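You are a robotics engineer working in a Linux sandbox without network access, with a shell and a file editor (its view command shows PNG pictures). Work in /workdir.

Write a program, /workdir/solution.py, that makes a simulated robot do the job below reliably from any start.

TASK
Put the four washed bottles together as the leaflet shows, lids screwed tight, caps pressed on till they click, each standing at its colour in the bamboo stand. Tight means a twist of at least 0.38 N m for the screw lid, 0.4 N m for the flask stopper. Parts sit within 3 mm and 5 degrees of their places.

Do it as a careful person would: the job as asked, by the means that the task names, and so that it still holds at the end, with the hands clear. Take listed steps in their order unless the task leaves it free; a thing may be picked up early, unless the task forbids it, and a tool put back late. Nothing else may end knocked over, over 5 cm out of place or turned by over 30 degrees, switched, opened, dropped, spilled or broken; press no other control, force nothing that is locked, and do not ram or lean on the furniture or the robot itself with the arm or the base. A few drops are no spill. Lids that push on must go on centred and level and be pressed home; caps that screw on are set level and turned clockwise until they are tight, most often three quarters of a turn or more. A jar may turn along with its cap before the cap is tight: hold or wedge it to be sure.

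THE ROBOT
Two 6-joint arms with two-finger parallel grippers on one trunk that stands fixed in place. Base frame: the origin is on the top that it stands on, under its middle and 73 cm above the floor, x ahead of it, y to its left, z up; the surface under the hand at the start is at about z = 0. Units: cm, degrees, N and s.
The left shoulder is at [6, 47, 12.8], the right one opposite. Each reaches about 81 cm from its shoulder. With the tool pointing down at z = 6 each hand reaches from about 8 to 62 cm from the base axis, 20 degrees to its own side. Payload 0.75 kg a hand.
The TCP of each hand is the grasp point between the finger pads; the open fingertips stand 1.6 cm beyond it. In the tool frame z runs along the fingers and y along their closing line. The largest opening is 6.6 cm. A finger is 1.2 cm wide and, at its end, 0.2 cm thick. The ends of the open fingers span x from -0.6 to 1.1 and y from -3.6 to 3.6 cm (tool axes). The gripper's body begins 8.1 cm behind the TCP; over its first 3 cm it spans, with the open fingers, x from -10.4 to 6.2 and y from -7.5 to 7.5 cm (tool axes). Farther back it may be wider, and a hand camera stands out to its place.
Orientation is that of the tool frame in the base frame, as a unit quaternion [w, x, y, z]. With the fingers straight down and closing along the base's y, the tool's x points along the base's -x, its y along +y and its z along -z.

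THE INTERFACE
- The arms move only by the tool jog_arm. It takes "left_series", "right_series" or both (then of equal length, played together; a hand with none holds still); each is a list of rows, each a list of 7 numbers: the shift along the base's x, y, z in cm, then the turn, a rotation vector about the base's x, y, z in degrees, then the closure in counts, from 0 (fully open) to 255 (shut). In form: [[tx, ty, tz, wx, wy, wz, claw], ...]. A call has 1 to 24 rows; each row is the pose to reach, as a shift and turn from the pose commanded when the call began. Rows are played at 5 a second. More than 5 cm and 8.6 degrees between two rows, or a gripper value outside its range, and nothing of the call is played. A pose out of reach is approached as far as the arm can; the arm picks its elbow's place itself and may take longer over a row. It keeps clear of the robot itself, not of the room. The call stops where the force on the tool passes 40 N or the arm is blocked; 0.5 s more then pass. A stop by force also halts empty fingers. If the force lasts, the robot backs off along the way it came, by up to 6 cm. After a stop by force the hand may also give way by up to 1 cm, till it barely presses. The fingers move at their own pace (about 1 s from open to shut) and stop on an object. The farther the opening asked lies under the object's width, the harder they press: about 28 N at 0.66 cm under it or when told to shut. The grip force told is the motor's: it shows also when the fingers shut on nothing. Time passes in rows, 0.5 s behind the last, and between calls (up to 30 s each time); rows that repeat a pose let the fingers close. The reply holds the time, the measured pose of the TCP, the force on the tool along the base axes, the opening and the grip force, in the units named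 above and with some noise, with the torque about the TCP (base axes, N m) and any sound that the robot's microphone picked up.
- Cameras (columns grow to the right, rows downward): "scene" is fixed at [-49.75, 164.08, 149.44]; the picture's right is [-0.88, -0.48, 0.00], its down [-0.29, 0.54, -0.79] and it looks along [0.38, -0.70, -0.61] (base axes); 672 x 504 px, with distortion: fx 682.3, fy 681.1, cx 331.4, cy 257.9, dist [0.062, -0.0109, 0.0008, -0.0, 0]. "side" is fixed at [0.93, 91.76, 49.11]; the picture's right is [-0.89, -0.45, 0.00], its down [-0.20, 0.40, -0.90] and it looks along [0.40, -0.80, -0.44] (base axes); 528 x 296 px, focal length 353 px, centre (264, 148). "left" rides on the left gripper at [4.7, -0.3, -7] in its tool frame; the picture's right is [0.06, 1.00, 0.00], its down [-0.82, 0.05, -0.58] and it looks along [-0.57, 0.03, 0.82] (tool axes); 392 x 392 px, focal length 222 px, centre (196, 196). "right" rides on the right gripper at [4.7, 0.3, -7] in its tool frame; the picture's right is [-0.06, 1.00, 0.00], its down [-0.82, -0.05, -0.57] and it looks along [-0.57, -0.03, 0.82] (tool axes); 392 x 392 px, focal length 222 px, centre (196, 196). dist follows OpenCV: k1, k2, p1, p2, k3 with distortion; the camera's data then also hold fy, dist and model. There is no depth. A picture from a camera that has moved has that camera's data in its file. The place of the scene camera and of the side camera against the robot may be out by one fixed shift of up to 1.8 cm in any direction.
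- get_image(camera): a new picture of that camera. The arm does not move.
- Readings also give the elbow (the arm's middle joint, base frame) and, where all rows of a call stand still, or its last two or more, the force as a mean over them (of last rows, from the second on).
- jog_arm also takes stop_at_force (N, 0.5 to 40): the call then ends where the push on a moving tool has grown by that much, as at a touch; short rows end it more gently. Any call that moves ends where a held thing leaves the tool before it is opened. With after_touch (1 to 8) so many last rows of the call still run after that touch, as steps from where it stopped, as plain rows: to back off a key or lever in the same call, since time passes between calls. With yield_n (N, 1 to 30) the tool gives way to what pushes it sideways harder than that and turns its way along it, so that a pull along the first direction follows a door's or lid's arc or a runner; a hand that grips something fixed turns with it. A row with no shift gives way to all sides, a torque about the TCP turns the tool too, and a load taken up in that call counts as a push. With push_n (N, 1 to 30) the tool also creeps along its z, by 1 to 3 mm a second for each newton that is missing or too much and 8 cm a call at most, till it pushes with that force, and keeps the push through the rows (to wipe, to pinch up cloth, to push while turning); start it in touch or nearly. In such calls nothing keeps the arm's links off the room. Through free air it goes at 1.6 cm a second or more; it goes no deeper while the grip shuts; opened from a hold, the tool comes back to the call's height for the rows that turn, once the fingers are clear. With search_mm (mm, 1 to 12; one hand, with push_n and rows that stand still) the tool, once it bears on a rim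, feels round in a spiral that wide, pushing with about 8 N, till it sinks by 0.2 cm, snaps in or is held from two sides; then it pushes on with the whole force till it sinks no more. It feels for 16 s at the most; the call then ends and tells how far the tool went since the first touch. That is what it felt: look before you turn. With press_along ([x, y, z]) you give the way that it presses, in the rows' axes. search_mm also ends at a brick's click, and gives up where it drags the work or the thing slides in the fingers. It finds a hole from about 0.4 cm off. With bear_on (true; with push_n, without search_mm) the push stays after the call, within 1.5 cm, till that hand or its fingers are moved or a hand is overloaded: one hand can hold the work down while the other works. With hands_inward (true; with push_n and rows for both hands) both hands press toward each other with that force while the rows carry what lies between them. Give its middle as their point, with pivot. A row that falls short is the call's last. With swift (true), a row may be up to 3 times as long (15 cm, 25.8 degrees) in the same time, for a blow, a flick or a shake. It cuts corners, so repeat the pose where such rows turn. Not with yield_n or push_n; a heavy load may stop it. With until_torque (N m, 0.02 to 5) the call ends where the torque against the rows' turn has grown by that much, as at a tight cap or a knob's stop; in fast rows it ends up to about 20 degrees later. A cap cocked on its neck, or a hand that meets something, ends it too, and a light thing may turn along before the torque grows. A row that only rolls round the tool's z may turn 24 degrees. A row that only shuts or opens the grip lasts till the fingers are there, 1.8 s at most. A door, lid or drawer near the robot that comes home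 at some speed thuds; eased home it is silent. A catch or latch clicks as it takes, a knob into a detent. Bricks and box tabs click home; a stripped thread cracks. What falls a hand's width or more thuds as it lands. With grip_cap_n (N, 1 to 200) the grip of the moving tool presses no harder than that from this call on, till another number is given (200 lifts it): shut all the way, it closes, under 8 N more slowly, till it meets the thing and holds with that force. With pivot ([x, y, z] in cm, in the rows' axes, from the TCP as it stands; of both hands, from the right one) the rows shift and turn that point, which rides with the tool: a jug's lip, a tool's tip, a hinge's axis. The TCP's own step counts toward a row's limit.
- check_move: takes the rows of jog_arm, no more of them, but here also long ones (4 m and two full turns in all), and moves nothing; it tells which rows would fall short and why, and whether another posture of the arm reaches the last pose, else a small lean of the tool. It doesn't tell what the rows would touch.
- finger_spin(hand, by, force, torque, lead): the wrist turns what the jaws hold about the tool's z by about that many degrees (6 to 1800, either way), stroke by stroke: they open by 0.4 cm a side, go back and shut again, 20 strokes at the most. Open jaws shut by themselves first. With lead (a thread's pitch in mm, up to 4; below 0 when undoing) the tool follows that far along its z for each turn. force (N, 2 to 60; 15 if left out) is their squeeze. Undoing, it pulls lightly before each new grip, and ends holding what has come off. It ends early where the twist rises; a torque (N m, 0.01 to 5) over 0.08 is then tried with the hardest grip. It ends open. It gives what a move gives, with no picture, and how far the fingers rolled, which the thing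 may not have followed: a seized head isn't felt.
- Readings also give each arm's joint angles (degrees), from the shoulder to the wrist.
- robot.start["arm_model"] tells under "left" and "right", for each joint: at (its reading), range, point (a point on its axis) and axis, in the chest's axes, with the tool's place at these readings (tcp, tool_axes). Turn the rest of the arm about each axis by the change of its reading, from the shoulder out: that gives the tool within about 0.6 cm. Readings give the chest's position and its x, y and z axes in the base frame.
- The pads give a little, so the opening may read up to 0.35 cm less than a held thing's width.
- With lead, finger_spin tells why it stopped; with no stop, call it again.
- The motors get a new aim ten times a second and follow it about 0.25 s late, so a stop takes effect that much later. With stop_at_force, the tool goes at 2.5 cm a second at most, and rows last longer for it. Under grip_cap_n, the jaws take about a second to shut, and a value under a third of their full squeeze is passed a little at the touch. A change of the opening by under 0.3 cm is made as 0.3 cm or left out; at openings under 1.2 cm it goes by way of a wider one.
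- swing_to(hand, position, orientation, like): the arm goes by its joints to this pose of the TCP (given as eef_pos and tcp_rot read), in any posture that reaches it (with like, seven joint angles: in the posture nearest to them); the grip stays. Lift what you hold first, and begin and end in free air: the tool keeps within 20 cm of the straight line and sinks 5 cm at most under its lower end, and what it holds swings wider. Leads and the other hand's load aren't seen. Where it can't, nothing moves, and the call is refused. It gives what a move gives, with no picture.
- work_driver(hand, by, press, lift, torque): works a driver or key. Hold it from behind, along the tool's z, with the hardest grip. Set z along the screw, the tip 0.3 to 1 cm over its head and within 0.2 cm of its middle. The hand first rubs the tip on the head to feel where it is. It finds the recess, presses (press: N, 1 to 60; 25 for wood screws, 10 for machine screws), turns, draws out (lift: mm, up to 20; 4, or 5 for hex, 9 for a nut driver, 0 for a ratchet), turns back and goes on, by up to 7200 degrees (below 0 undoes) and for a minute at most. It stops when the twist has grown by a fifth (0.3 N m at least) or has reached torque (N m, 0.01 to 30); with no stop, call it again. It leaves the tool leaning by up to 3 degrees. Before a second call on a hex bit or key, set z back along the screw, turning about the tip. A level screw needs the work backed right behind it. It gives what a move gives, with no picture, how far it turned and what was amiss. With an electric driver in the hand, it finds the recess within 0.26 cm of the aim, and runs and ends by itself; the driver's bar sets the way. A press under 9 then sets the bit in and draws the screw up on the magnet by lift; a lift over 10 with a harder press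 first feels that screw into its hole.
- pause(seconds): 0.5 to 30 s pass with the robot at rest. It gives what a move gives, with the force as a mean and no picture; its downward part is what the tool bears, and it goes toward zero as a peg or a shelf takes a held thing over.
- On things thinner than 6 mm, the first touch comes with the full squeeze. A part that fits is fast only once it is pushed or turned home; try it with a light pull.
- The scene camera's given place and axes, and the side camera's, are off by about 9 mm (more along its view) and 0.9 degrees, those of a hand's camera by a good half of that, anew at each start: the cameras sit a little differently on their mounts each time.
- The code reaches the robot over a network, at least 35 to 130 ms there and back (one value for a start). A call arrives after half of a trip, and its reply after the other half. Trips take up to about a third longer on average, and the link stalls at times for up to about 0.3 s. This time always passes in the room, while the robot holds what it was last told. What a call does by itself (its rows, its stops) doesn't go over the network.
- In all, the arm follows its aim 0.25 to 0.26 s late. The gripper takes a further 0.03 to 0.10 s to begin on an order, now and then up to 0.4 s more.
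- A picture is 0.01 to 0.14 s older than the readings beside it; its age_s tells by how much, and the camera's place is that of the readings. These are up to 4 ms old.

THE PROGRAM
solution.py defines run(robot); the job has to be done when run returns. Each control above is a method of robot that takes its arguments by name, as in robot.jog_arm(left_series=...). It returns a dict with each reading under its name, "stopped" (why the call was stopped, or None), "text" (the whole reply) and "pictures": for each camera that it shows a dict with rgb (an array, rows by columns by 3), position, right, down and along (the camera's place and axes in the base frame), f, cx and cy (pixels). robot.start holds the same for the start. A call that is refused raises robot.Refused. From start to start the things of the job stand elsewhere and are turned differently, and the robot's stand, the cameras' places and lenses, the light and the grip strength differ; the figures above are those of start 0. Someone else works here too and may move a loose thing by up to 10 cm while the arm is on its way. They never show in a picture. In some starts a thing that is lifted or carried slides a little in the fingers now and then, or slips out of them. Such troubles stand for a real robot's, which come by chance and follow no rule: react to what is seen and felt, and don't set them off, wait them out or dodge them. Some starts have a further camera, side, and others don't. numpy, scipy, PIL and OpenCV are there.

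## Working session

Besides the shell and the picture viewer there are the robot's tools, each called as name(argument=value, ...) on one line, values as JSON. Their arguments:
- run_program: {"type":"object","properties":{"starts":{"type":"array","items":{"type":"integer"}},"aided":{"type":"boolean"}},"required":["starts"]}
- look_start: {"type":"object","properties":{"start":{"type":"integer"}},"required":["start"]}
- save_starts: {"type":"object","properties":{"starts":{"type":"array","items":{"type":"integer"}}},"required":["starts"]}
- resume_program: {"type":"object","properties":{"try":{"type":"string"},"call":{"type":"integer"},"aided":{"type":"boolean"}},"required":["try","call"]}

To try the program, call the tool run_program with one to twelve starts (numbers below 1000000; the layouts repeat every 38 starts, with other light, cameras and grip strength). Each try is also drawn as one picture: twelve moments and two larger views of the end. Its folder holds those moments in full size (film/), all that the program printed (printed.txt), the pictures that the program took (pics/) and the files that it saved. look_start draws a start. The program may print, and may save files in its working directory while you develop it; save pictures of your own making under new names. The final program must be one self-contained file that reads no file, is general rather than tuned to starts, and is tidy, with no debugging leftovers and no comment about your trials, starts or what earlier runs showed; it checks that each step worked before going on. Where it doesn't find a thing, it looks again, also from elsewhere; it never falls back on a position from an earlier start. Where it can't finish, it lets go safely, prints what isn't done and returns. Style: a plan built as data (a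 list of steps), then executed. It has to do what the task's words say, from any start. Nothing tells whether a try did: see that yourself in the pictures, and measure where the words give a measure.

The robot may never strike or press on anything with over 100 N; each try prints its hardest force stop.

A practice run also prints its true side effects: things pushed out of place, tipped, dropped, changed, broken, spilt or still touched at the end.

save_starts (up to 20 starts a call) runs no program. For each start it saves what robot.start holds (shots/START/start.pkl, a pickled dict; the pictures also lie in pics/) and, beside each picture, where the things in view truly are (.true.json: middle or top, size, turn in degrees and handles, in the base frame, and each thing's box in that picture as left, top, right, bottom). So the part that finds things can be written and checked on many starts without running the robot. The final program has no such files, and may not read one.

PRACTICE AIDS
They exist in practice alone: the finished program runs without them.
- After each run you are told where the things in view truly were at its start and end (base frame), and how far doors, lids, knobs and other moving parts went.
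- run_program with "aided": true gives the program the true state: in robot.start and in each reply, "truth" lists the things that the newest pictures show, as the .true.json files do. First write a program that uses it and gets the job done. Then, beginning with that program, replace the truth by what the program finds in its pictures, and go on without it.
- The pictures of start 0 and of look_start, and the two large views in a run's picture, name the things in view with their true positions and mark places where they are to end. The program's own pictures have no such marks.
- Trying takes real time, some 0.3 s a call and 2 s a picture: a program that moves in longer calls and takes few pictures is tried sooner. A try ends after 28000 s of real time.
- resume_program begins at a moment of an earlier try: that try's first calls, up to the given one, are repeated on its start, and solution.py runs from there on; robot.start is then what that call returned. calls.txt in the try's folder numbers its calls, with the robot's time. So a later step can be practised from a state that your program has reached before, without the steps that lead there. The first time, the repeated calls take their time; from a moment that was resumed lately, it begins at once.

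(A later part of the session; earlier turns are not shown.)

```bash
cd /workdir && cat src/60_eyes.py src/70_hands.py
```

```text
# --------------------------------------------------------------------------- looking round

# Hand poses as (heading inwards, distance from the shoulder, height, tilt) from which the table is searched.
PARKED = (0, 18, 33, 0)
FIRST_LOOKS = [(-14, 19, 33, -3), (18, 19, 33, -3), (50, 19, 33, -3), (85, 22, 33, -3), (62, 40, 32, 5), (32, 40, 32, 5),
               (0, 40, 32, 5)]
MORE_LOOKS = [(-20, 30, 30, 0), (14, 47, 31, 10), (16, 30, 27, -8), (46, 30, 27, -8), (75, 32, 27, -5), (78, 46, 29, 8),
              (105, 24, 33, -3), (68, 16, 30, -8), (-40, 17, 32, -5)]
# Tool tilt, turn and roll for the looks at the stand that calibrate the wrist.
STAND_LOOKS = [(15, 0, 0), (10, 0, 45), (25, -35, 0), (38, -12, -15), (25, 25, 30)]
# How far a thing may have sunk (cm) and swung (degrees) in the fingers.
SLIDES = [(0, 0), (0.3, 0), (0.6, 0), (1.0, 0), (0, 6), (0, -6), (0.3, 12), (0.3, -12)]
SCREWED = ("yellow lid", "blue lid", "green lid", "stopper")


class Trouble(Exception):
    """A step did not go as it should."""


class Workplace:
    """The two arms and the table as far as it is known, with safe moves and ways to look at things."""

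    def __init__(self, robot):
        self.robot = robot
        self.arms = [Arm(robot, side) for side in SIDES]
        self.stand = Thing("stand", "wood", StandShape())
        self.parts = {name: Thing(name, colour, shape) for name, (colour, shape) in PARTS.items()}
        self.room = Room(self.arms, [self.stand, *self.parts.values()])
        self.rng = np.random.default_rng(0)

    def note(self, *words):
        """For what is worth knowing about a step."""

    @staticmethod
    def polar(arm, inward, distance, height, tilt):
        yaw = SIDES[arm.side] * inward
        return arm.model.joints(SHOULDER[arm.side] * [1, 1, 0] + about(2, yaw) @ [distance, 0, height], tool_axes(yaw, tilt))

    @staticmethod
    def aimed(arm, target, yaw, tilt, roll, height):
        """Joints from which the camera has target well in view, or None."""
        for more in range(0, 40, 5):
            axes = tool_axes(yaw, tilt + more, roll)
            ray, lens = axes @ about(1, -13) @ UP, axes @ arm.model.lens
            q = arm.model.joints(target + ray * (height + lens[2] - target[2]) / ray[2] - lens, axes)
            if in_range(q) and q[2] > 35:
                return q
        return None

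    def check(self, arm):
        if arm.held and arm.width < arm.held.thing.shape.width - 0.8:
            raise Trouble(f"the {arm.held.thing.name} slipped out of the fingers")
        if arm.stopped:
            raise Trouble(f"the {arm.side} arm was stopped: {arm.stopped}")

    def go(self, arm, q):
        """Takes an arm round everything to these joint readings, with the other one out of its way."""
        for other in self.arms:
            if other is not arm and np.abs(other.q - self.polar(other, *PARKED)).max() > 5:
                self.travel(other, self.polar(other, *PARKED))
        self.travel(arm, q)

    def travel(self, arm, q):
        for margin in (1.8, 1.8, 1.2, 0.8):
            corners = self.room.route(arm, q, margin)
            if corners:
                arm.follow(corners, 3.4 if margin > 1.5 else 2.0)
                return self.check(arm)
        raise Trouble(f"no free way for the {arm.side} arm")

    def look(self, arm):
        shot = Shot(arm, self.robot.get_image(camera=arm.side)["pictures"][arm.side])
        if arm.held:
            arm.held.carry(*arm.model.tool(shot.q)[:2])
        return shot

    def tour(self, arm, poses):
        """Pictures from these poses, all of them high above the table."""
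        shots = []
        for q in poses:
            if q is not None and in_range(q):
                arm.follow([q])
                self.check(arm)
                shots.append(self.look(arm))
        return shots

    def survey(self):
        """Calibrates both arms on the stand, then finds the leaflet and all the parts."""
        for arm in self.arms:
            offset = arm.pose()[0] - SHOULDER[arm.side]
            inward = SIDES[arm.side] * heading(arm.side, arm.pose()[0])
            arm.follow([self.polar(arm, inward, min(math.hypot(*offset[:2]), 30), 33, 0), self.polar(arm, *PARKED)])
        shots = [shot for arm in self.arms for shot in self.calibrate(arm)]
        cloud = point_cloud(shots)
        self.room.leaflet = find_leaflet(cloud, self.stand, self.rng)
        if self.room.leaflet is None:
            self.room.leaflet = self.stand.at + [9, 0, 0], np.eye(3)
        self.search(shots, self.room.free_places([36, 0], 85, 1.0))
        adjust(shots, self.room.standing(), (4, 2.5, 1.5))
        self.search(shots, self.room.free_places([36, 0], 85, 1.0))
        self.search_table(MORE_LOOKS)
        self.room.add_clutter(cloud)

    def calibrate(self, arm):
        shots, fitted, sign = self.tour(arm, [self.polar(arm, *pose) for pose in FIRST_LOOKS]), [], SIDES[arm.side]
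        fit_mount(shots[:6])

        def learn(pictures):
            for shot in pictures:
                shot.eye, shot.axes = arm.model.camera(shot.q)
                if spot_stand(shot, self.stand, 3 if len(fitted) < 2 else 1.5, self.rng):
                    fitted.append(shot)
                    fit_arms(self.stand_shots + fitted, self.stand)

        if self.stand.at is None:
            self.stand_shots = []
        learn(sorted(shots, key=lambda shot: -(shot.tint("wood") * shot.free).sum())[:3])
        if not fitted:
            shots += self.tour(arm, [self.polar(arm, *pose) for pose in MORE_LOOKS[2:6]])
            learn(shots[-4:])
        if self.stand.at is None:
            raise Trouble("the stand was not found")
        middle = self.stand.top() - [0, 3 * sign, 0]
        nearer = self.tour(arm, [self.aimed(arm, middle, heading(arm.side, middle) + sign * turn, tilt, sign * roll, 29)
                                 for tilt, turn, roll in STAND_LOOKS])
        arm.follow([self.polar(arm, *PARKED)])
        learn(nearer)
        self.stand_shots += [shot for shot in fitted if shot.stray < 8]
        adjust(self.stand_shots, [self.stand], (2, 1.5))
        for shot in shots + nearer:
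            if shot not in self.stand_shots:
                shot.eye, shot.axes = arm.model.camera(shot.q)
        return shots + nearer

    def missing(self):
        return [part for part in self.parts.values() if part.at is None]

    def search(self, shots, places):
        """Looks in these pictures for the parts whose place is not known, the larger ones first."""
        waiting = self.missing()
        bodies = self.room.bodies() if waiting else []
        views = [(shot, unexplained(shot, bodies)) for shot in shots if waiting]
        while waiting:
            part, others = waiting[0], self.room.standing()
            place, quality = best_place(views, part, places, others)
            for rival in waiting[1:] if quality > 0.27 else ():
                if rival.colour == part.colour:
                    there, fits = best_place(views, rival, places[np.linalg.norm(places - place, axis=1) < 2.5], others)
                    if fits > quality + 0.03:
                        part, place, quality = rival, there, fits
            self.note("search", part.name, place, quality)
            waiting.remove(part)
            if quality > 0.27:
                part.at, part.axes = place, np.eye(3)
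                views = [(shot, mask & unexplained(shot, [hull_points(part)])) for shot, mask in views]
                places = places[np.linalg.norm(places - place, axis=1) > part.shape.radius + 1.5]
                self.room.span = min(self.room.span[0], place[1] - 6), max(self.room.span[1], place[1] + 6)

    def search_table(self, poses):
        for arm in self.arms:
            if self.missing():
                self.go(arm, self.polar(arm, *PARKED))
                self.search(self.tour(arm, [self.polar(arm, *pose) for pose in poses]), self.room.free_places([36, 0], 85, 1.0))

    def find_again(self, arm, part, near):
        """Searches for a part that is not where it was: round that place first, then everywhere."""
        part.at, part.base, shots = None, None, []
        for turn, height in ((0, 25), (35, 27), (-35, 27)):
            q = self.aimed(arm, near * [1, 1, 0] + 3 * UP, heading(arm.side, near) + turn, 0, 0, height)
            if q is not None and self.room.clearance(arm, q)[0] > 1.5:
                self.go(arm, q)
                shots.append(self.look(arm))
                self.search(shots, self.room.free_places(near, 16, 0.7))
            if part.at is not None:
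                return
        self.search_table(FIRST_LOOKS)
        self.search_table(MORE_LOOKS)

    def rack(self):
        """The stand and all that is in it."""
        return [self.stand] + [part for part in self.parts.values() if part.base]

    def measure(self, shot, thing, span):
        """Corrects the place of a standing thing, and of what is joined to it. False if it is not seen there."""
        others = [other for other in self.room.things if other.at is not None and other is not thing]
        probe = replace(thing)
        match = lock(shot, probe, others, span)
        freedom = np.diag([0.3, 0.3, 0.2, 0, 0, 1.0])[[0, 1, 2, 5] if thing is self.stand else [0, 1, 2]]
        count, share, _ = fit([shot], probe, others, freedom, reaches=(3, 2, 1.5))
        self.note("measure", thing.name, probe.at - thing.at, match, count, share, shot, probe)
        if match < 0.22 or count < 12 or share < 0.35:
            return False
        step, pivot = difference(probe.at, probe.axes, thing.at, thing.axes), thing.at.copy()
        for member in self.rack() if thing in self.rack() else [thing]:
            member.shift(step * [1, 1, member is thing or thing.name not in SCREWED, 1, 1, 1], pivot)
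        return True

    def measure_held(self, arm, shot):
        """Corrects how the held thing sits in the fingers, also where it has slid or swung."""
        thing, (tcp, tool) = arm.held.thing, arm.model.tool(shot.q)[:2]
        across, pivot = unit(np.cross(tool[:, 1], UP)), tcp + tool @ TIP
        freedom = np.array([[*across * 0.25, 0, 0, 0], [*tool[:, 1] * 0.08, 0, 0, 0], [0, 0, 0.25, 0, 0, 0],
                            [0, 0, 0, *tool[:, 1] * 2.5], [0, 0, 0, *across * 0.7]])
        best = replace(thing)
        share = fit([shot], best, [], freedom * 0.3, pivot, (2, 1.5))[1]
        needed = share + 0.07
        for sunk, swung in SLIDES if share < 0.88 * arm.held.share else ():
            probe = replace(thing)
            probe.shift(np.r_[-sunk * UP, swung * tool[:, 1]], pivot)
            lock(shot, probe, [], 0.3)
            found = fit([shot], probe, [], freedom, pivot, (4, 3, 2, 1.5))[1]
            if found > needed:
                best, share, needed = probe, found, found + 0.01
        self.note("held", thing.name, (best.at - thing.at) @ tool, spin_of(best.axes @ thing.axes.T) @ tool, share, shot, best)
        if share > 0.35:
            thing.at, thing.axes = best.at, best.axes
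            arm.held = Hold.of(thing, tcp, tool, share)
# --------------------------------------------------------------------------- taking and carrying

TILTS = np.array([0, 8, 16, 24, 32, 40, 47])
TURNS = np.array([0, 15, -15, 30, -30, 45, -45, 60, -60, 75, -75, 90, -90, 120, -120])
HOVER = 5.0
DOWN = [0.0, 0.0, -1.0]


def grip_point(shape, tilt):
    """Where the point between the pads lies in a thing that is taken with this tilt."""
    return np.multiply.outer(shape.grip + 0.3 * np.cos(np.radians(tilt)) + 0.5 * np.sin(np.radians(tilt)), UP)


def opening(shape):
    return min(OPEN, shape.width + 2.2)


def way_out(axes):
    """The direction in which open fingers leave a thing: between straight up and back along the tool."""
    return unit(UP - axes[..., 2])


class Carrier(Workplace):
    """Takes parts from the table, and passes them from one arm to the other by a free spot."""

    def __init__(self, robot):
        super().__init__(robot)
        self.failed_grips = []

    def grips(self, arm, part, foot, rise, ignore=()):
        """For each tilt, the cost and the axes of the best tool pose for a part that stands at foot.

        The part must also be able to rise from there by so much.
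        """
        shape, ignore = part.shape, [part, *ignore]
        tilt, turn = (grid.ravel() for grid in np.meshgrid(TILTS, TURNS, indexing="ij"))
        axes = tool_axes(heading(arm.side, foot) + turn, tilt)
        tcp = foot + grip_point(shape, tilt) - axes @ TIP
        lifts = [0 * axes[:, 2], HOVER / 2 * way_out(axes), HOVER * way_out(axes), rise * UP]
        q = np.array([arm.model.joints(tcp + lift, axes) for lift in lifts])
        good = in_range(q).all(0) & (np.abs(q - q[0]).max((0, 2)) < 60) & (q[..., 2] > 30).all(0)
        costs = np.full(len(tilt), np.inf)
        if good.any():
            q = q[:, good]
            gap = self.room.clearance(arm, q.reshape(-1, 6), opening(shape), ignore=ignore, floor=-1.5).reshape(4, -1).min(0)
            costs[good] = (np.abs(tilt[good] - 8) / 14 + np.abs(turn[good]) / 70 + np.abs(q[0, :, 3]) / 40
                           + np.maximum(55 - q[..., 2].min(0), 0) / 7 + np.maximum(20 - np.abs(q[..., 4]).min(0), 0) / 10
                           + np.maximum(2 - gap, 0) ** 2 + np.where(gap < 0.2, np.inf, 0))
        for tried_by, place, tried in self.failed_grips:
            if tried_by is arm and np.linalg.norm(place - foot) < 3:
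                costs += 8 * (np.linalg.norm(spin_of(axes @ tried.T), axis=1) < 20)
        best = costs.reshape(len(TILTS), -1).argmin(1) + np.arange(len(TILTS)) * len(TURNS)
        return costs[best], axes[best]

    def carry_plan(self, part, foot, rise, ignore):
        """How to get a part to foot: an arm, its axes at the part and at the end, and a spot if it ends only halfway."""
        takes = [self.grips(arm, part, part.at, 3) for arm in self.arms]
        leaves = [self.grips(arm, part, foot, rise, ignore) for arm in self.arms]
        costs = np.array([take[0] + leave[0] for take, leave in zip(takes, leaves)])
        k, tilt = np.unravel_index(costs.argmin(), costs.shape)
        best = costs.min(), self.arms[k], takes[k][1][tilt], leaves[k][1][tilt], None
        for cost, spot in self.spots(part) if best[0] > 9 else ():
            between = [self.grips(arm, part, spot, 3) for arm in self.arms]
            costs = np.array([take[0] + stop[0] for take, stop in zip(takes, between)])
            cost += 3 + costs.min() + min((stop[0] + leave[0]).min() for stop, leave in zip(between, leaves))
            if cost < best[0]:
                k, tilt = np.unravel_index(costs.argmin(), costs.shape)
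                best = cost, self.arms[k], takes[k][1][tilt], between[k][1][tilt], spot
        self.note("plan", part.name, best[0], best[1].side, lean(best[2]), best[4])
        if best[0] == np.inf:
            raise Trouble(f"the {part.name} cannot be reached")
        return best[1:]

    def spots(self, part):
        """Free spots on the table, with a cost, where a part may be set down to be taken anew."""
        places = self.room.free_places([24, 0], 26, 1.0, [part])
        away = np.max([np.linalg.norm(places[:, :2] - shoulder[:2], axis=1) for shoulder in SHOULDER.values()], 0)
        room = np.minimum(self.room.distance(places + UP, [part]), self.room.from_posts(places, TRUNK) - 2) - part.shape.radius
        costs = np.maximum(4.5 - room, 0) ** 2 / 2 + np.maximum(away - 52, 0) / 6 + np.where(room < 1.3, np.inf, 0)
        spots = []
        while len(spots) < 7 and costs.min() < np.inf:
            spots.append((costs.min(), places[costs.argmin()]))
            costs[np.linalg.norm(places - spots[-1][1], axis=1) < 4.5] = np.inf
        return spots

    def joints_for(self, arm, point, goal, axes):
        return arm.model.refine(arm.model.joints(goal - axes @ point, axes), point, goal, axes)

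    def take(self, arm, part, axes):
        """Grips a part that stands on the table and lifts it. False if it was not where it was thought to be."""
        shape, inside = part.shape, grip_point(part.shape, lean(axes))
        if abs(arm.width - opening(shape)) > 0.3:
            arm.set_width(opening(shape))
        self.go(arm, self.joints_for(arm, TIP, part.at + inside + HOVER * way_out(axes), axes))
        if not self.measure(self.look(arm), part, 1.4):
            self.find_again(arm, part, part.at)
            return False
        arm.reach(TIP, part.at + inside + (shape.height - shape.grip + 0.5).clip(0, 3) * way_out(axes), axes)
        arm.settle(TIP, part.at + inside + (shape.height - shape.grip + 0.5).clip(0, 3) * way_out(axes), axes, 0.2, 0.4, 3)
        arm.reach(TIP, part.at + inside, axes, 1.2)
        for _ in range(3):
            self.check(arm)
            arm.settle(TIP, part.at + inside, axes, 0.12, 0.12, 4)
            if not self.measure(self.look(arm), part, 0.5):
                self.withdraw(arm)
                self.find_again(arm, part, part.at)
                return False
            tcp, tool = arm.pose()
            if np.abs(part.at + inside - tcp - tool @ TIP).max() < 0.17:
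                break
        if np.abs(part.at + inside - tcp - tool @ TIP).max() > 0.35:
            self.failed_grips.append((arm, part.at, axes))
            self.withdraw(arm)
            return False
        arm.set_width(0)
        tcp, tool = arm.pose()
        self.note("gripped", part.name, arm.width, shape.width, (part.at + inside - tcp - tool @ TIP) @ tool)
        if abs(arm.width - shape.width + 0.1) > 0.7:
            raise Trouble(f"the fingers missed the {part.name}")
        arm.held = Hold.of(part, tcp, tool)
        arm.held.at[1] -= (arm.held.at + arm.held.axes @ inside)[1]
        arm.reach(TIP, tcp + tool @ TIP + 3 * UP, axes, 1.5)
        self.check(arm)
        self.measure_held(arm, self.look(arm))
        return True

    def withdraw(self, arm, distance=HOVER):
        tcp, tool = arm.pose()
        arm.reach(TIP, tcp + tool @ TIP + distance * way_out(tool), tool, 1.5)

    def let_go(self, arm):
        part = arm.held.thing
        arm.held.carry(*arm.pose())
        arm.set_width(opening(part.shape))
        arm.held = None
        self.withdraw(arm)

    def press(self, arm, force, rows=2, **options):
        arm.play([arm.q] * rows, push_n=force, press_along=DOWN, **options)
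        self.check(arm)
        if arm.held:
            arm.held.carry(*arm.pose())

    def set_down(self, arm, spot, axes):
        """Stands the held part on the table."""
        part = arm.held.thing
        self.go(arm, self.joints_for(arm, arm.held.at, spot + 3 * UP, arm.held.upright(axes)))
        self.measure_held(arm, self.look(arm))
        arm.reach(arm.held.at, spot + 0.3 * UP, arm.held.upright(axes), 1.2)
        self.press(arm, 2)
        self.note("set down", part.name, part.at, lean(part.axes))
        self.let_go(arm)
        part.at, part.axes = part.at * [1, 1, 0], np.eye(3)
        if not self.measure(self.look(arm), part, 1.0):
            self.find_again(arm, part, spot)

    def fetch(self, part, foot, rise, ignore):
        """Gets a part into the hand that can put it at foot. Returns that arm and its axes there."""
        for _ in range(7):
            if part.at is None:
                raise Trouble(f"the {part.name} was not found")
            arm, taking, leaving, spot = self.carry_plan(part, foot, rise, ignore)
            if self.take(arm, part, taking):
                if spot is None:
                    return arm, leaving
                self.set_down(arm, spot, leaving)
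        raise Trouble(f"the {part.name} could not be taken")
```

```bash
cd /workdir && cat src/80_job.py dev/wrap.py; cat /tmp/e.py; cat dev/nt.sh
```

```text
# --------------------------------------------------------------------------- putting the bottles together

@dataclass(frozen=True)
class Step:
    action: str
    part: str
    base: str
    depth: float  # how far the part's foot ends under the top of its base


PLAN = [
    Step("insert", "infuser bottle", "stand", 2.6),
    Step("insert", "mixer bottle", "stand", 2.6),
    Step("insert", "tea flask", "stand", 2.6),
    Step("insert", "filter bottle", "stand", 2.6),
    Step("insert", "filter holder", "filter bottle", 7.0),
    Step("insert", "tea basket", "tea flask", 6.0),
    Step("sink", "wire ball", "mixer bottle", 14.6),
    Step("insert", "fruit basket", "infuser bottle", 8.5),
    Step("insert", "carbon filter", "filter holder", 3.6),
    Step("insert", "strainer", "mixer bottle", 1.4),
    Step("insert", "pip sieve", "fruit basket", 0.9),
    Step("screw", "yellow lid", "filter bottle", 1.25),
    Step("screw", "stopper", "tea flask", 1.25),
    Step("screw", "blue lid", "mixer bottle", 1.25),
    Step("screw", "green lid", "infuser bottle", 1.25),
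    Step("click", "yellow cap", "yellow lid", 1.5),
    Step("click", "red cup", "stopper", 3.0),
    Step("click", "blue cap", "blue lid", 1.5),
    Step("click", "green cap", "green lid", 1.5),
]
THREAD_START = 0.8  # how far a lid sinks over its neck before it is turned
TIGHT = 0.66  # N m as read at the wrist, which leaves well over 0.4 after the joints' friction
LID_LIFT = 4.3  # from the grip on a lid to where the open fingers can swing over it
# Offsets (in the direction of its swing, and across that) at which a part is tried on its opening.
FEELS = [(0, 0), (0.35, 0), (-0.35, 0), (0, 0.3), (0, -0.3), (0.7, 0), (-0.7, 0), (1.05, 0), (-1.05, 0)]


class Job(Carrier):
    """Carries out the steps of the plan."""

    def base_of(self, step):
        return self.parts.get(step.base, self.stand)

    def mouth(self, step):
        """The middle of the opening or spout that a step's part goes to."""
        if step.base == "stand":
            return self.stand.to_world(self.stand.shape.hole(self.parts[step.part].colour)) + step.depth * UP
        return self.parts[step.base].top()

    def stack(self, step):
        """What the part of a step comes to touch or pass closely."""
        if step.base == "stand":
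            return []
        return [part for part in self.parts.values() if part.base and part.bottle() is self.parts[step.base].bottle()]

    def headroom(self, step):
        return max([part.top()[2] - self.mouth(step)[2] for part in self.stack(step)] + [0])

    def vantage(self, arm, axes, above, marks):
        """Joints near those that hold the part at above, from which the camera sees much of one of the marks.

        Returns them and that mark, which is None if none shows well.
        """
        best, hold = (-np.inf, None, None), arm.held
        others = [thing for thing in self.room.things if thing.at is not None]
        for back, aside in [(back, aside) for back in (0, 3, 6, 9, 13) for aside in (0, -3, 3, -6, 6)]:
            q = arm.model.joints(above + np.cross(axes[:, 1], UP) * -back + axes[:, 1] * aside - axes @ hold.at, axes)
            if in_range(q) and (back == aside == 0 or self.room.clearance(arm, q, hold=hold)[0] > 1.2):
                view = View(arm.model, q, arm.width)
                hold.carry(*arm.model.tool(q)[:2])
                for k, mark in enumerate(marks):
                    points = visible_outline(view, mark, others)[0]
                    worth = min(np.exp(-(np.linalg.norm(points - above, axis=1) / 12) ** 2).sum(), 70) * (0.4 if k else 1)
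                    worth += 20 * (len(points) > 25) - 2.5 * math.hypot(back, aside)
                    best = max(best, (worth, q, mark if len(points) > 25 else None), key=lambda item: item[0])
        if best[1] is None:
            raise Trouble(f"the {hold.thing.name} cannot be brought to its place")
        return best[1:]

    def present(self, step, lowest, gap):
        """Fetches the part and holds it upright, its foot gap over the middle of the mouth."""
        part, base = self.parts[step.part], self.base_of(step)
        sunk = self.stand.at[2]
        for member in self.rack():
            member.at = member.at - sunk * UP
        high = self.headroom(step) + 2.2
        arm, axes = self.fetch(part, self.mouth(step) - lowest * UP, lowest + high, self.stack(step))
        marks = self.rack() if base is self.stand else [base, *self.stack(step)]
        q, mark = self.vantage(arm, arm.held.upright(axes), self.mouth(step) + high * UP, marks)
        self.go(arm, q)
        shot = self.look(arm)
        self.measure_held(arm, shot)
        if mark and not self.measure(shot, mark, 1.2):
            raise Trouble(f"the {mark.name} is not seen at its place")
        for height, pace in ((high - 1, 2.0), (gap, 1.0)):
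            arm.reach(arm.held.at, self.mouth(step) + height * UP, arm.held.upright(axes), pace)
            arm.settle(arm.held.at, self.mouth(step) + height * UP, arm.held.upright(axes), 0.15, 0.3, 3)
            self.check(arm)
        shot = self.look(arm)
        self.measure_held(arm, shot)
        self.measure(shot, base, 0.3)
        arm.settle(arm.held.at, self.mouth(step) + gap * UP, arm.held.upright(axes), 0.07, 0.25, 5)
        self.check(arm)
        return arm, arm.held.upright(axes)

    def lower(self, arm, step, axes, depth, offset=0.0):
        """Lowers the held part's foot to this depth under the mouth; returns by how much it stays above that."""
        goal = self.mouth(step) - depth * UP + offset
        arm.reach(arm.held.at, goal, axes, 0.8)
        self.check(arm)
        arm.held.carry(*arm.pose())
        self.note("lower", step.part, arm.held.thing.at - goal, arm.force)
        return arm.held.thing.at[2] - goal[2]

    def leave(self, arm, step):
        """Lets the part go, and takes it as part of the rack from now on."""
        part = arm.held.thing
        self.let_go(arm)
        part.base, part.axes = self.base_of(step), np.eye(3)
        part.at = self.mouth(step) - step.depth * UP

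    def inspect(self, arm, step):
        """Checks in a picture that a part has got to its place."""
        shot, part, base = self.look(arm), self.parts[step.part], self.base_of(step)
        self.measure(shot, base, 0.6)
        others = [thing for thing in self.room.things if thing.at is not None and thing is not part]
        probe = replace(part)
        match = lock(shot, probe, others, 0.6)
        count, share, _ = fit([shot], probe, others, np.diag([.3, .3, .4, 3, 3, 0])[:5], probe.top(), (3, 2, 1.5))
        self.note("inspect", part.name, probe.top() - part.top(), lean(probe.axes), match, count, share, shot, probe)
        if match < 0.2 or share < 0.35:
            raise Trouble(f"the {part.name} is not seen at its place")

    def feel_in(self, arm, step, axes):
        """Feels with the held part's foot for the opening, most of all in the direction that it can swing in."""
        across = unit(np.cross(axes[:, 1], UP))
        for k, (ahead, aside) in enumerate(FEELS):
            offset = ahead * across + aside * axes[:, 1]
            if k:
                arm.reach(arm.held.at, self.mouth(step) + offset + 0.5 * UP, axes, 1.0)
                arm.settle(arm.held.at, self.mouth(step) + offset + 0.5 * UP, axes, 0.1, 0.3, 3)
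            if self.lower(arm, step, axes, 1.0, offset) < 0.55:
                return offset
        raise Trouble(f"the {step.part} does not go in")

    def insert(self, step):
        """Lowers a part into its opening as far as the fingers can follow, and lets it go."""
        depth = min(step.depth - 0.1, self.parts[step.part].shape.grip - 0.15)
        arm, axes = self.present(step, depth, 0.55)
        offset = self.feel_in(arm, step, axes) if depth > 1.3 else np.zeros(3)
        if self.lower(arm, step, axes, depth, offset) > 0.6:
            raise Trouble(f"the {step.part} does not go down to its seat")
        self.leave(arm, step)
        self.inspect(arm, step)

    def sink(self, step):
        arm, axes = self.present(step, 0.6, 0.4)
        self.lower(arm, step, axes, 0.6)
        self.leave(arm, step)

    def carry_out(self, step):
        {"insert": self.insert, "sink": self.sink, "screw": self.screw, "click": self.click}[step.action](step)

    def stacked_with(self, part):
        return [other for other in self.parts.values() if other.base and other.bottle() is part.bottle()]

    def best_stroke(self, part, longest, wedge=np.zeros(3)):
        """The arm and its tool axes, ten degrees apart, for the best clockwise turn (up to longest) that it can give a lid.

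        The turn must also be possible with the bottle leaning by the rotation vector wedge.
        """
        best, foot, count = (0, None, None), part.bottle().at, longest // 10
        for arm in self.arms:
            for tilt in TILTS[:-1]:
                axes = tool_axes(heading(arm.side, part.at) + np.arange(150, -151, -10), tilt)
                tcp = part.at + grip_point(part.shape, tilt) - axes @ TIP
                q = np.array([arm.model.joints(foot + (tcp - foot) @ spin(wedge).T, spin(wedge) @ axes),
                              arm.model.joints(tcp, axes), arm.model.joints(tcp + LID_LIFT * UP, axes)])
                good = (in_range(q) & (q[..., 2] > 36) & (np.abs(q[..., 3:]) < [70, 110, 150]).all(-1)).all(0)
                for poses in q[:2] if good.any() else ():
                    gaps = self.room.clearance(arm, poses[good], OPEN, ignore=self.stacked_with(part))
                    good[good] = (gaps > 0.25) | (gaps.max() <= 0.25)
                first = 0
                for last in range(len(good)):
                    if not good[last] or np.abs(q[:, last] - q[:, last - 1]).max() > 25:
                        first = last + (not good[last])
                    worth = (min(last - first, count) + 0.1 * (last - first)) * (1 - tilt / 70)
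                    if worth > best[0]:
                        best = worth, arm, axes[first:last + 1]
        if best[1] is None:
            raise Trouble(f"the {part.name} cannot be turned")
        return best[1], best[2][max(len(best[2]) - count - 1, 0) // 2:][:count + 1]

    def grip_lid(self, arm, part, axes):
        """Brings the fingers down round a lid that sits on its bottle, and shuts them."""
        inside, above = grip_point(part.shape, lean(axes)), LID_LIFT * UP
        tcp, tool = arm.pose()
        if np.linalg.norm(tcp + tool @ TIP - part.at - inside - above) < 1.0 and abs(lean(tool) - lean(axes)) < 3:
            ends = [(bearing(frame) - heading(arm.side, part.at) + 180) % 360 - 180 for frame in (tool, axes)]
            arm.follow([self.joints_for(arm, TIP, part.at + inside + above, about(2, yaw) @ axes)
                        for yaw in np.linspace(ends[0] - ends[1], 0, 12)[1:]])
        else:
            self.go(arm, self.joints_for(arm, TIP, part.at + inside + above, axes))
        if not self.measure(self.look(arm), part, 0.6):
            raise Trouble(f"the {part.name} is not seen on its bottle")
        arm.reach(TIP, part.at + inside + 3.2 * UP, axes, 1.0)
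        arm.settle(TIP, part.at + inside + 3.2 * UP, axes, 0.15, 0.5, 3)
        arm.reach(TIP, part.at + inside, axes, 1.0)
        arm.settle(TIP, part.at + inside, axes, 0.13, 0.3, 3)
        self.check(arm)
        arm.set_width(0)
        if abs(arm.width - part.shape.width + 0.1) > 0.5:
            raise Trouble(f"the fingers missed the {part.name}")

    def release_lid(self, arm, middle, axes):
        arm.set_width(OPEN)
        axes = about(2, bearing(arm.pose()[1]) - bearing(axes)) @ axes
        arm.reach(TIP, middle + LID_LIFT * UP, axes, 1.5)
        arm.settle(TIP, middle + LID_LIFT * UP, axes, 0.5, 0.5, 3)

    def run_down(self, part):
        """Gives a lid one clockwise stroke, pressing on it so that the bottle stays. Returns the degrees turned."""
        arm, stroke = self.best_stroke(part, 160)
        self.grip_lid(arm, part, stroke[0])
        (tcp, tool), path, degrees = arm.pose(), [arm.q] * 2, 10 * (len(stroke) - 1)
        for angle in np.linspace(0, degrees, int(degrees / 7.6) + 2)[1:]:
            path.append(arm.model.refine(path[-1], TIP, tcp + tool @ TIP, about(2, -angle) @ tool, 1.0))
        arm.play(path, push_n=11, press_along=DOWN)
        self.check(arm)
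        self.note("run down", part.name, arm.side, lean(tool), degrees, arm.torque[2], arm.pose()[0] + arm.pose()[1] @ TIP - tcp - tool @ TIP)
        self.note("T", arm, part)
        self.release_lid(arm, tcp + tool @ TIP, stroke[0])
        return degrees

    def tighten(self, part, most):
        """Leans the bottle by up to most degrees, till it jams in its hole, and turns its lid. True if that is tight."""
        hinge = np.cross(UP, -np.sign(self.stand.axes[0, 1]) * self.stand.axes[:, 1])
        arm, stroke = self.best_stroke(part, 70, hinge * most)
        self.grip_lid(arm, part, stroke[0])
        (tcp, tool), foot, path, leaning, twist = arm.pose(), part.bottle().at, [arm.q] * 2, 9.0, 0.0
        middle = tcp + tool @ TIP
        for tip in spin(np.outer(np.linspace(0, leaning, 6)[1:], hinge)):
            path.append(arm.model.refine(path[-1], TIP, foot + tip @ (middle - foot), tip @ tool, 1.0))
        arm.play(path, push_n=12, press_along=DOWN)
        for _ in range(2 * len(stroke) - 2):
            self.check(arm)
            more = min(0.6, most - leaning) if twist < 0.5 else 0.0
            leaning += more
            axis = spin(hinge * leaning) @ UP
            arm.jog([np.r_[0, 0, 0, more * hinge - 5 * axis]], pivot=list(foot - arm.pose()[0]))
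            twist = (arm.torque + np.cross(arm.pose()[1] @ -TIP, arm.force) / 100) @ axis
            self.note("  twist", leaning, twist, arm.torque, arm.force)
            if twist > TIGHT:
                break
        self.note("T", arm, part)
        arm.forget_lag(arm.q)
        axes = about(2, bearing(spin(-hinge * leaning) @ arm.pose()[1]) - bearing(tool)) @ tool
        arm.play([arm.model.refine(arm.q, TIP, foot + tip @ (middle - foot), tip @ axes, 1.0)
                  for tip in spin(np.outer([8, 6, 4, 2, 0, 0], hinge))], push_n=3, press_along=DOWN)
        self.release_lid(arm, middle, stroke[0])
        return twist > TIGHT

    def set_on(self, step):
        """Sets a lid level on the thread of its bottle."""
        arm, axes = self.present(step, THREAD_START, 0.5)
        self.lower(arm, step, axes, THREAD_START)
        self.press(arm, 5)
        self.note("set on", arm.held.thing.at - self.mouth(step))
        self.leave(arm, replace(step, depth=THREAD_START))
        self.inspect(arm, step)

    def screw(self, step):
        part, turned = self.parts[step.part], 0
        if part.base is None:
            self.set_on(step)
        while turned < 470:
            turned += self.run_down(part)
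        for most in np.linspace(12.5, 15, 8):
            if self.tighten(part, most):
                return
            self.run_down(part)
        raise Trouble(f"the {part.name} does not get tight")

    def click(self, step):
        """Presses a cap on till it is heard to click."""
        part = self.parts[step.part]
        arm, axes = self.present(step, step.depth, 0.5)
        self.lower(arm, step, axes, step.depth - 0.5)
        for force in (3, 8, 14, 20, 26):
            self.press(arm, force, 4)
            self.note("press", part.name, force, part.at - self.mouth(step), arm.force, "click" in arm.text)
            if "click" in arm.text:
                break
        self.leave(arm, step)
        self.inspect(arm, step)


# ---- development wrapper
import pickle as _pk, time as _time, os as _os, traceback as _tb


TRU = False


class Rec:
    def __init__(s, robot, n=0):
        s._r = robot; s.start = robot.start; s.Refused = robot.Refused; s.n = n; s.t = robot.start.get('t', 0); s.truth = None; s.last = robot.start; s.f = open('log.txt', 'w')
    def __getattr__(s, name):
        def call(**k):
            r = getattr(s._r, name)(**k); s.n += 1
            if 'truth' in r: s.truth = r['truth']
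            if 't' in r:
                s.t = r['t']; s.last = r; h = 'right' if 'right_series' in k else 'left'
                extra = [l for l in r['text'].split('\n') if not re.match(r'(t:|left|right|chest|truth)', l) and l.strip()]
                s.f.write(f"{s.n} t{s.t} {name} {h} rows {len(k.get(h + '_series', []))} { {a: b for a, b in k.items() if 'series' not in a} } p {r[h + '_eef_pos']} F {r[h + '_contact_force']} T {r[h + '_torque']} w {r[h + '_gripper_width']} {r['stopped']} {' '.join(extra)[:300]}\n"); s.f.flush()
                if r['stopped'] or 'heard' in r['text']: print('   !', s.n, str(r['stopped'])[:70], '' if r['stopped'] else ' '.join(extra)[:160], file=_out)
            return r
        return call


def _fmt(w):
    if isinstance(w, np.ndarray): return '[' + ' '.join(f'{x:.2f}' for x in w) + ']'
    if isinstance(w, (float, np.floating)): return f'{w:.2f}'
    return str(w)


def _match(job, probe):
    c = probe.to_world([0, 0, probe.shape.height / 2])
    L = [t for t in job.robot.truth or [] if 'centre' in t and abs(t['size'][2] - probe.shape.height) < .25 and (probe.name == 'stand' or abs(t['size'][0] - 2 * probe.shape.radius) < .25) and np.linalg.norm(t['centre'] - c) < 4]
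    return (min(L, key=lambda t: np.linalg.norm(t['centre'] - c)) if L else None), c


def _true(job, probe):
    t, c = _match(job, probe)
    return f"| true {_fmt(t['centre'] - c)} tilt {t['tilt']} yaw {t['yaw']}" if t else ''


def _note(self, *words):
    if words[0] == 'T': return tru(self, *words[1:]) if TRU else None
    if len(words) > 2 and isinstance(words[-2], Shot):
        shot, probe = words[-2:]; words = words[:-2]
        im = cv2.resize((255 * np.clip(shot.image[..., ::-1] * .75, 0, 1) ** .8).astype(np.uint8), None, fx=1.5, fy=1.5, interpolation=cv2.INTER_CUBIC)
        others = [] if words[0] == 'held' else [t for t in self.room.things if t.at is not None and t.name != probe.name]
        for u in shot.pixels(visible_outline(shot, probe, others)[0]): cv2.circle(im, tuple(((u + .5) * 1.5).astype(int)), 1, (255, 0, 255), -1)
        _os.makedirs('dbg', exist_ok=True); cv2.imwrite(f'dbg/{self.robot.n:04d}_{words[0]}.jpg', im[::-1, ::-1])
        arm = [a for a in self.arms if a.model is shot.model][0]
        _pk.dump(dict(n=self.robot.n, side=arm.side, q=shot.q, width=shot.width, error=arm.model.error, name=probe.name, held=arm.held and (arm.held.thing.name, arm.held.at, arm.held.axes, arm.held.share),
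                      things={t.name: (t.at, t.axes, t.base and t.base.name) for t in self.room.things}, truth=self.robot.truth), open(f'dbg/{self.robot.n:04d}_{words[0]}.pkl', 'wb'))
        words += (_true(self, probe),)
    print(f'{self.robot.n:4d} {self.robot.t:6.1f}', *map(_fmt, words), file=_out, flush=True)


Workplace.note = _note


def dump(job, tag):
    S = dict(n=job.robot.n, arms=[(a.model.error, a.claw, a.lag, a.held and (a.held.thing.name, a.held.at, a.held.axes)) for a in job.arms],
             things={t.name: (t.at, t.axes, t.base and t.base.name) for t in job.room.things}, room=(job.room.leaflet, job.room.clutter, job.room.span), pos=job.robot.last['left_eef_pos'] + job.robot.last['right_eef_pos'], t=job.robot.t)
    _pk.dump(S, open(f'state_{tag}.pkl', 'wb')); print('== state', tag, 'call', job.robot.n, 'cpu', round(_time.process_time()), file=_out, flush=True)


def restore(job, S):
    T = {t.name: t for t in job.room.things}
    for n, (at, axes, base) in S['things'].items(): T[n].at, T[n].axes, T[n].base = at, axes, base and T[base]
    for a, (e, c, lag, held) in zip(job.arms, S['arms']):
        a.model.error, a.claw, a.lag, a.lag_known = e, c, lag, True
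        if held: a.held = Hold(T[held[0]], held[1], held[2], .8)
    job.room.leaflet, job.room.clutter, job.room.span = S['room']


def dev_job(robot, state=None):
    global _out
    _out = open('notes.txt', 'w'); cv2.setNumThreads(1)
    if state:
        S = _pk.load(open(state, 'rb')); robot.start = robot.pause(seconds=.5); job = Job(Rec(robot, S['n'] + 1)); restore(job, S); return job
    return Job(Rec(robot))


def tru(job, arm, part):
    job.robot.get_image(camera=arm.side); out = []
    for p in (part, part.bottle(), job.stand):
        t, c = _match(job, p); out.append(f"{p.name[:6]} {t['centre']} y{t['yaw']:.0f} t{t['tilt']}" if t else '-')
    job.note('  t', ' | '.join(out))
TRU=True
def run(robot):
    job=dev_job(robot,'/workdir/runs/024_start11/state_15.pkl')
    try:
        for i,step in enumerate(PLAN):
            if i>=11: job.note('STEP',step.part); job.carry_out(step); dump(job,f'{i+1:02d}b')
    except Exception: print(_tb.format_exc()[-300:])
grep -vE " held | measure " /workdir/runs/$1/notes.txt | cut -c12-190 | sed 's/bamboo//; s/  */ /g; s/| stand/| S/' | awk '/^ ?(eased|opened|lifted|t )/{printf " %s", $0; next}{printf "\n%s", $0}' | cut -c1-${2:-260}
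```

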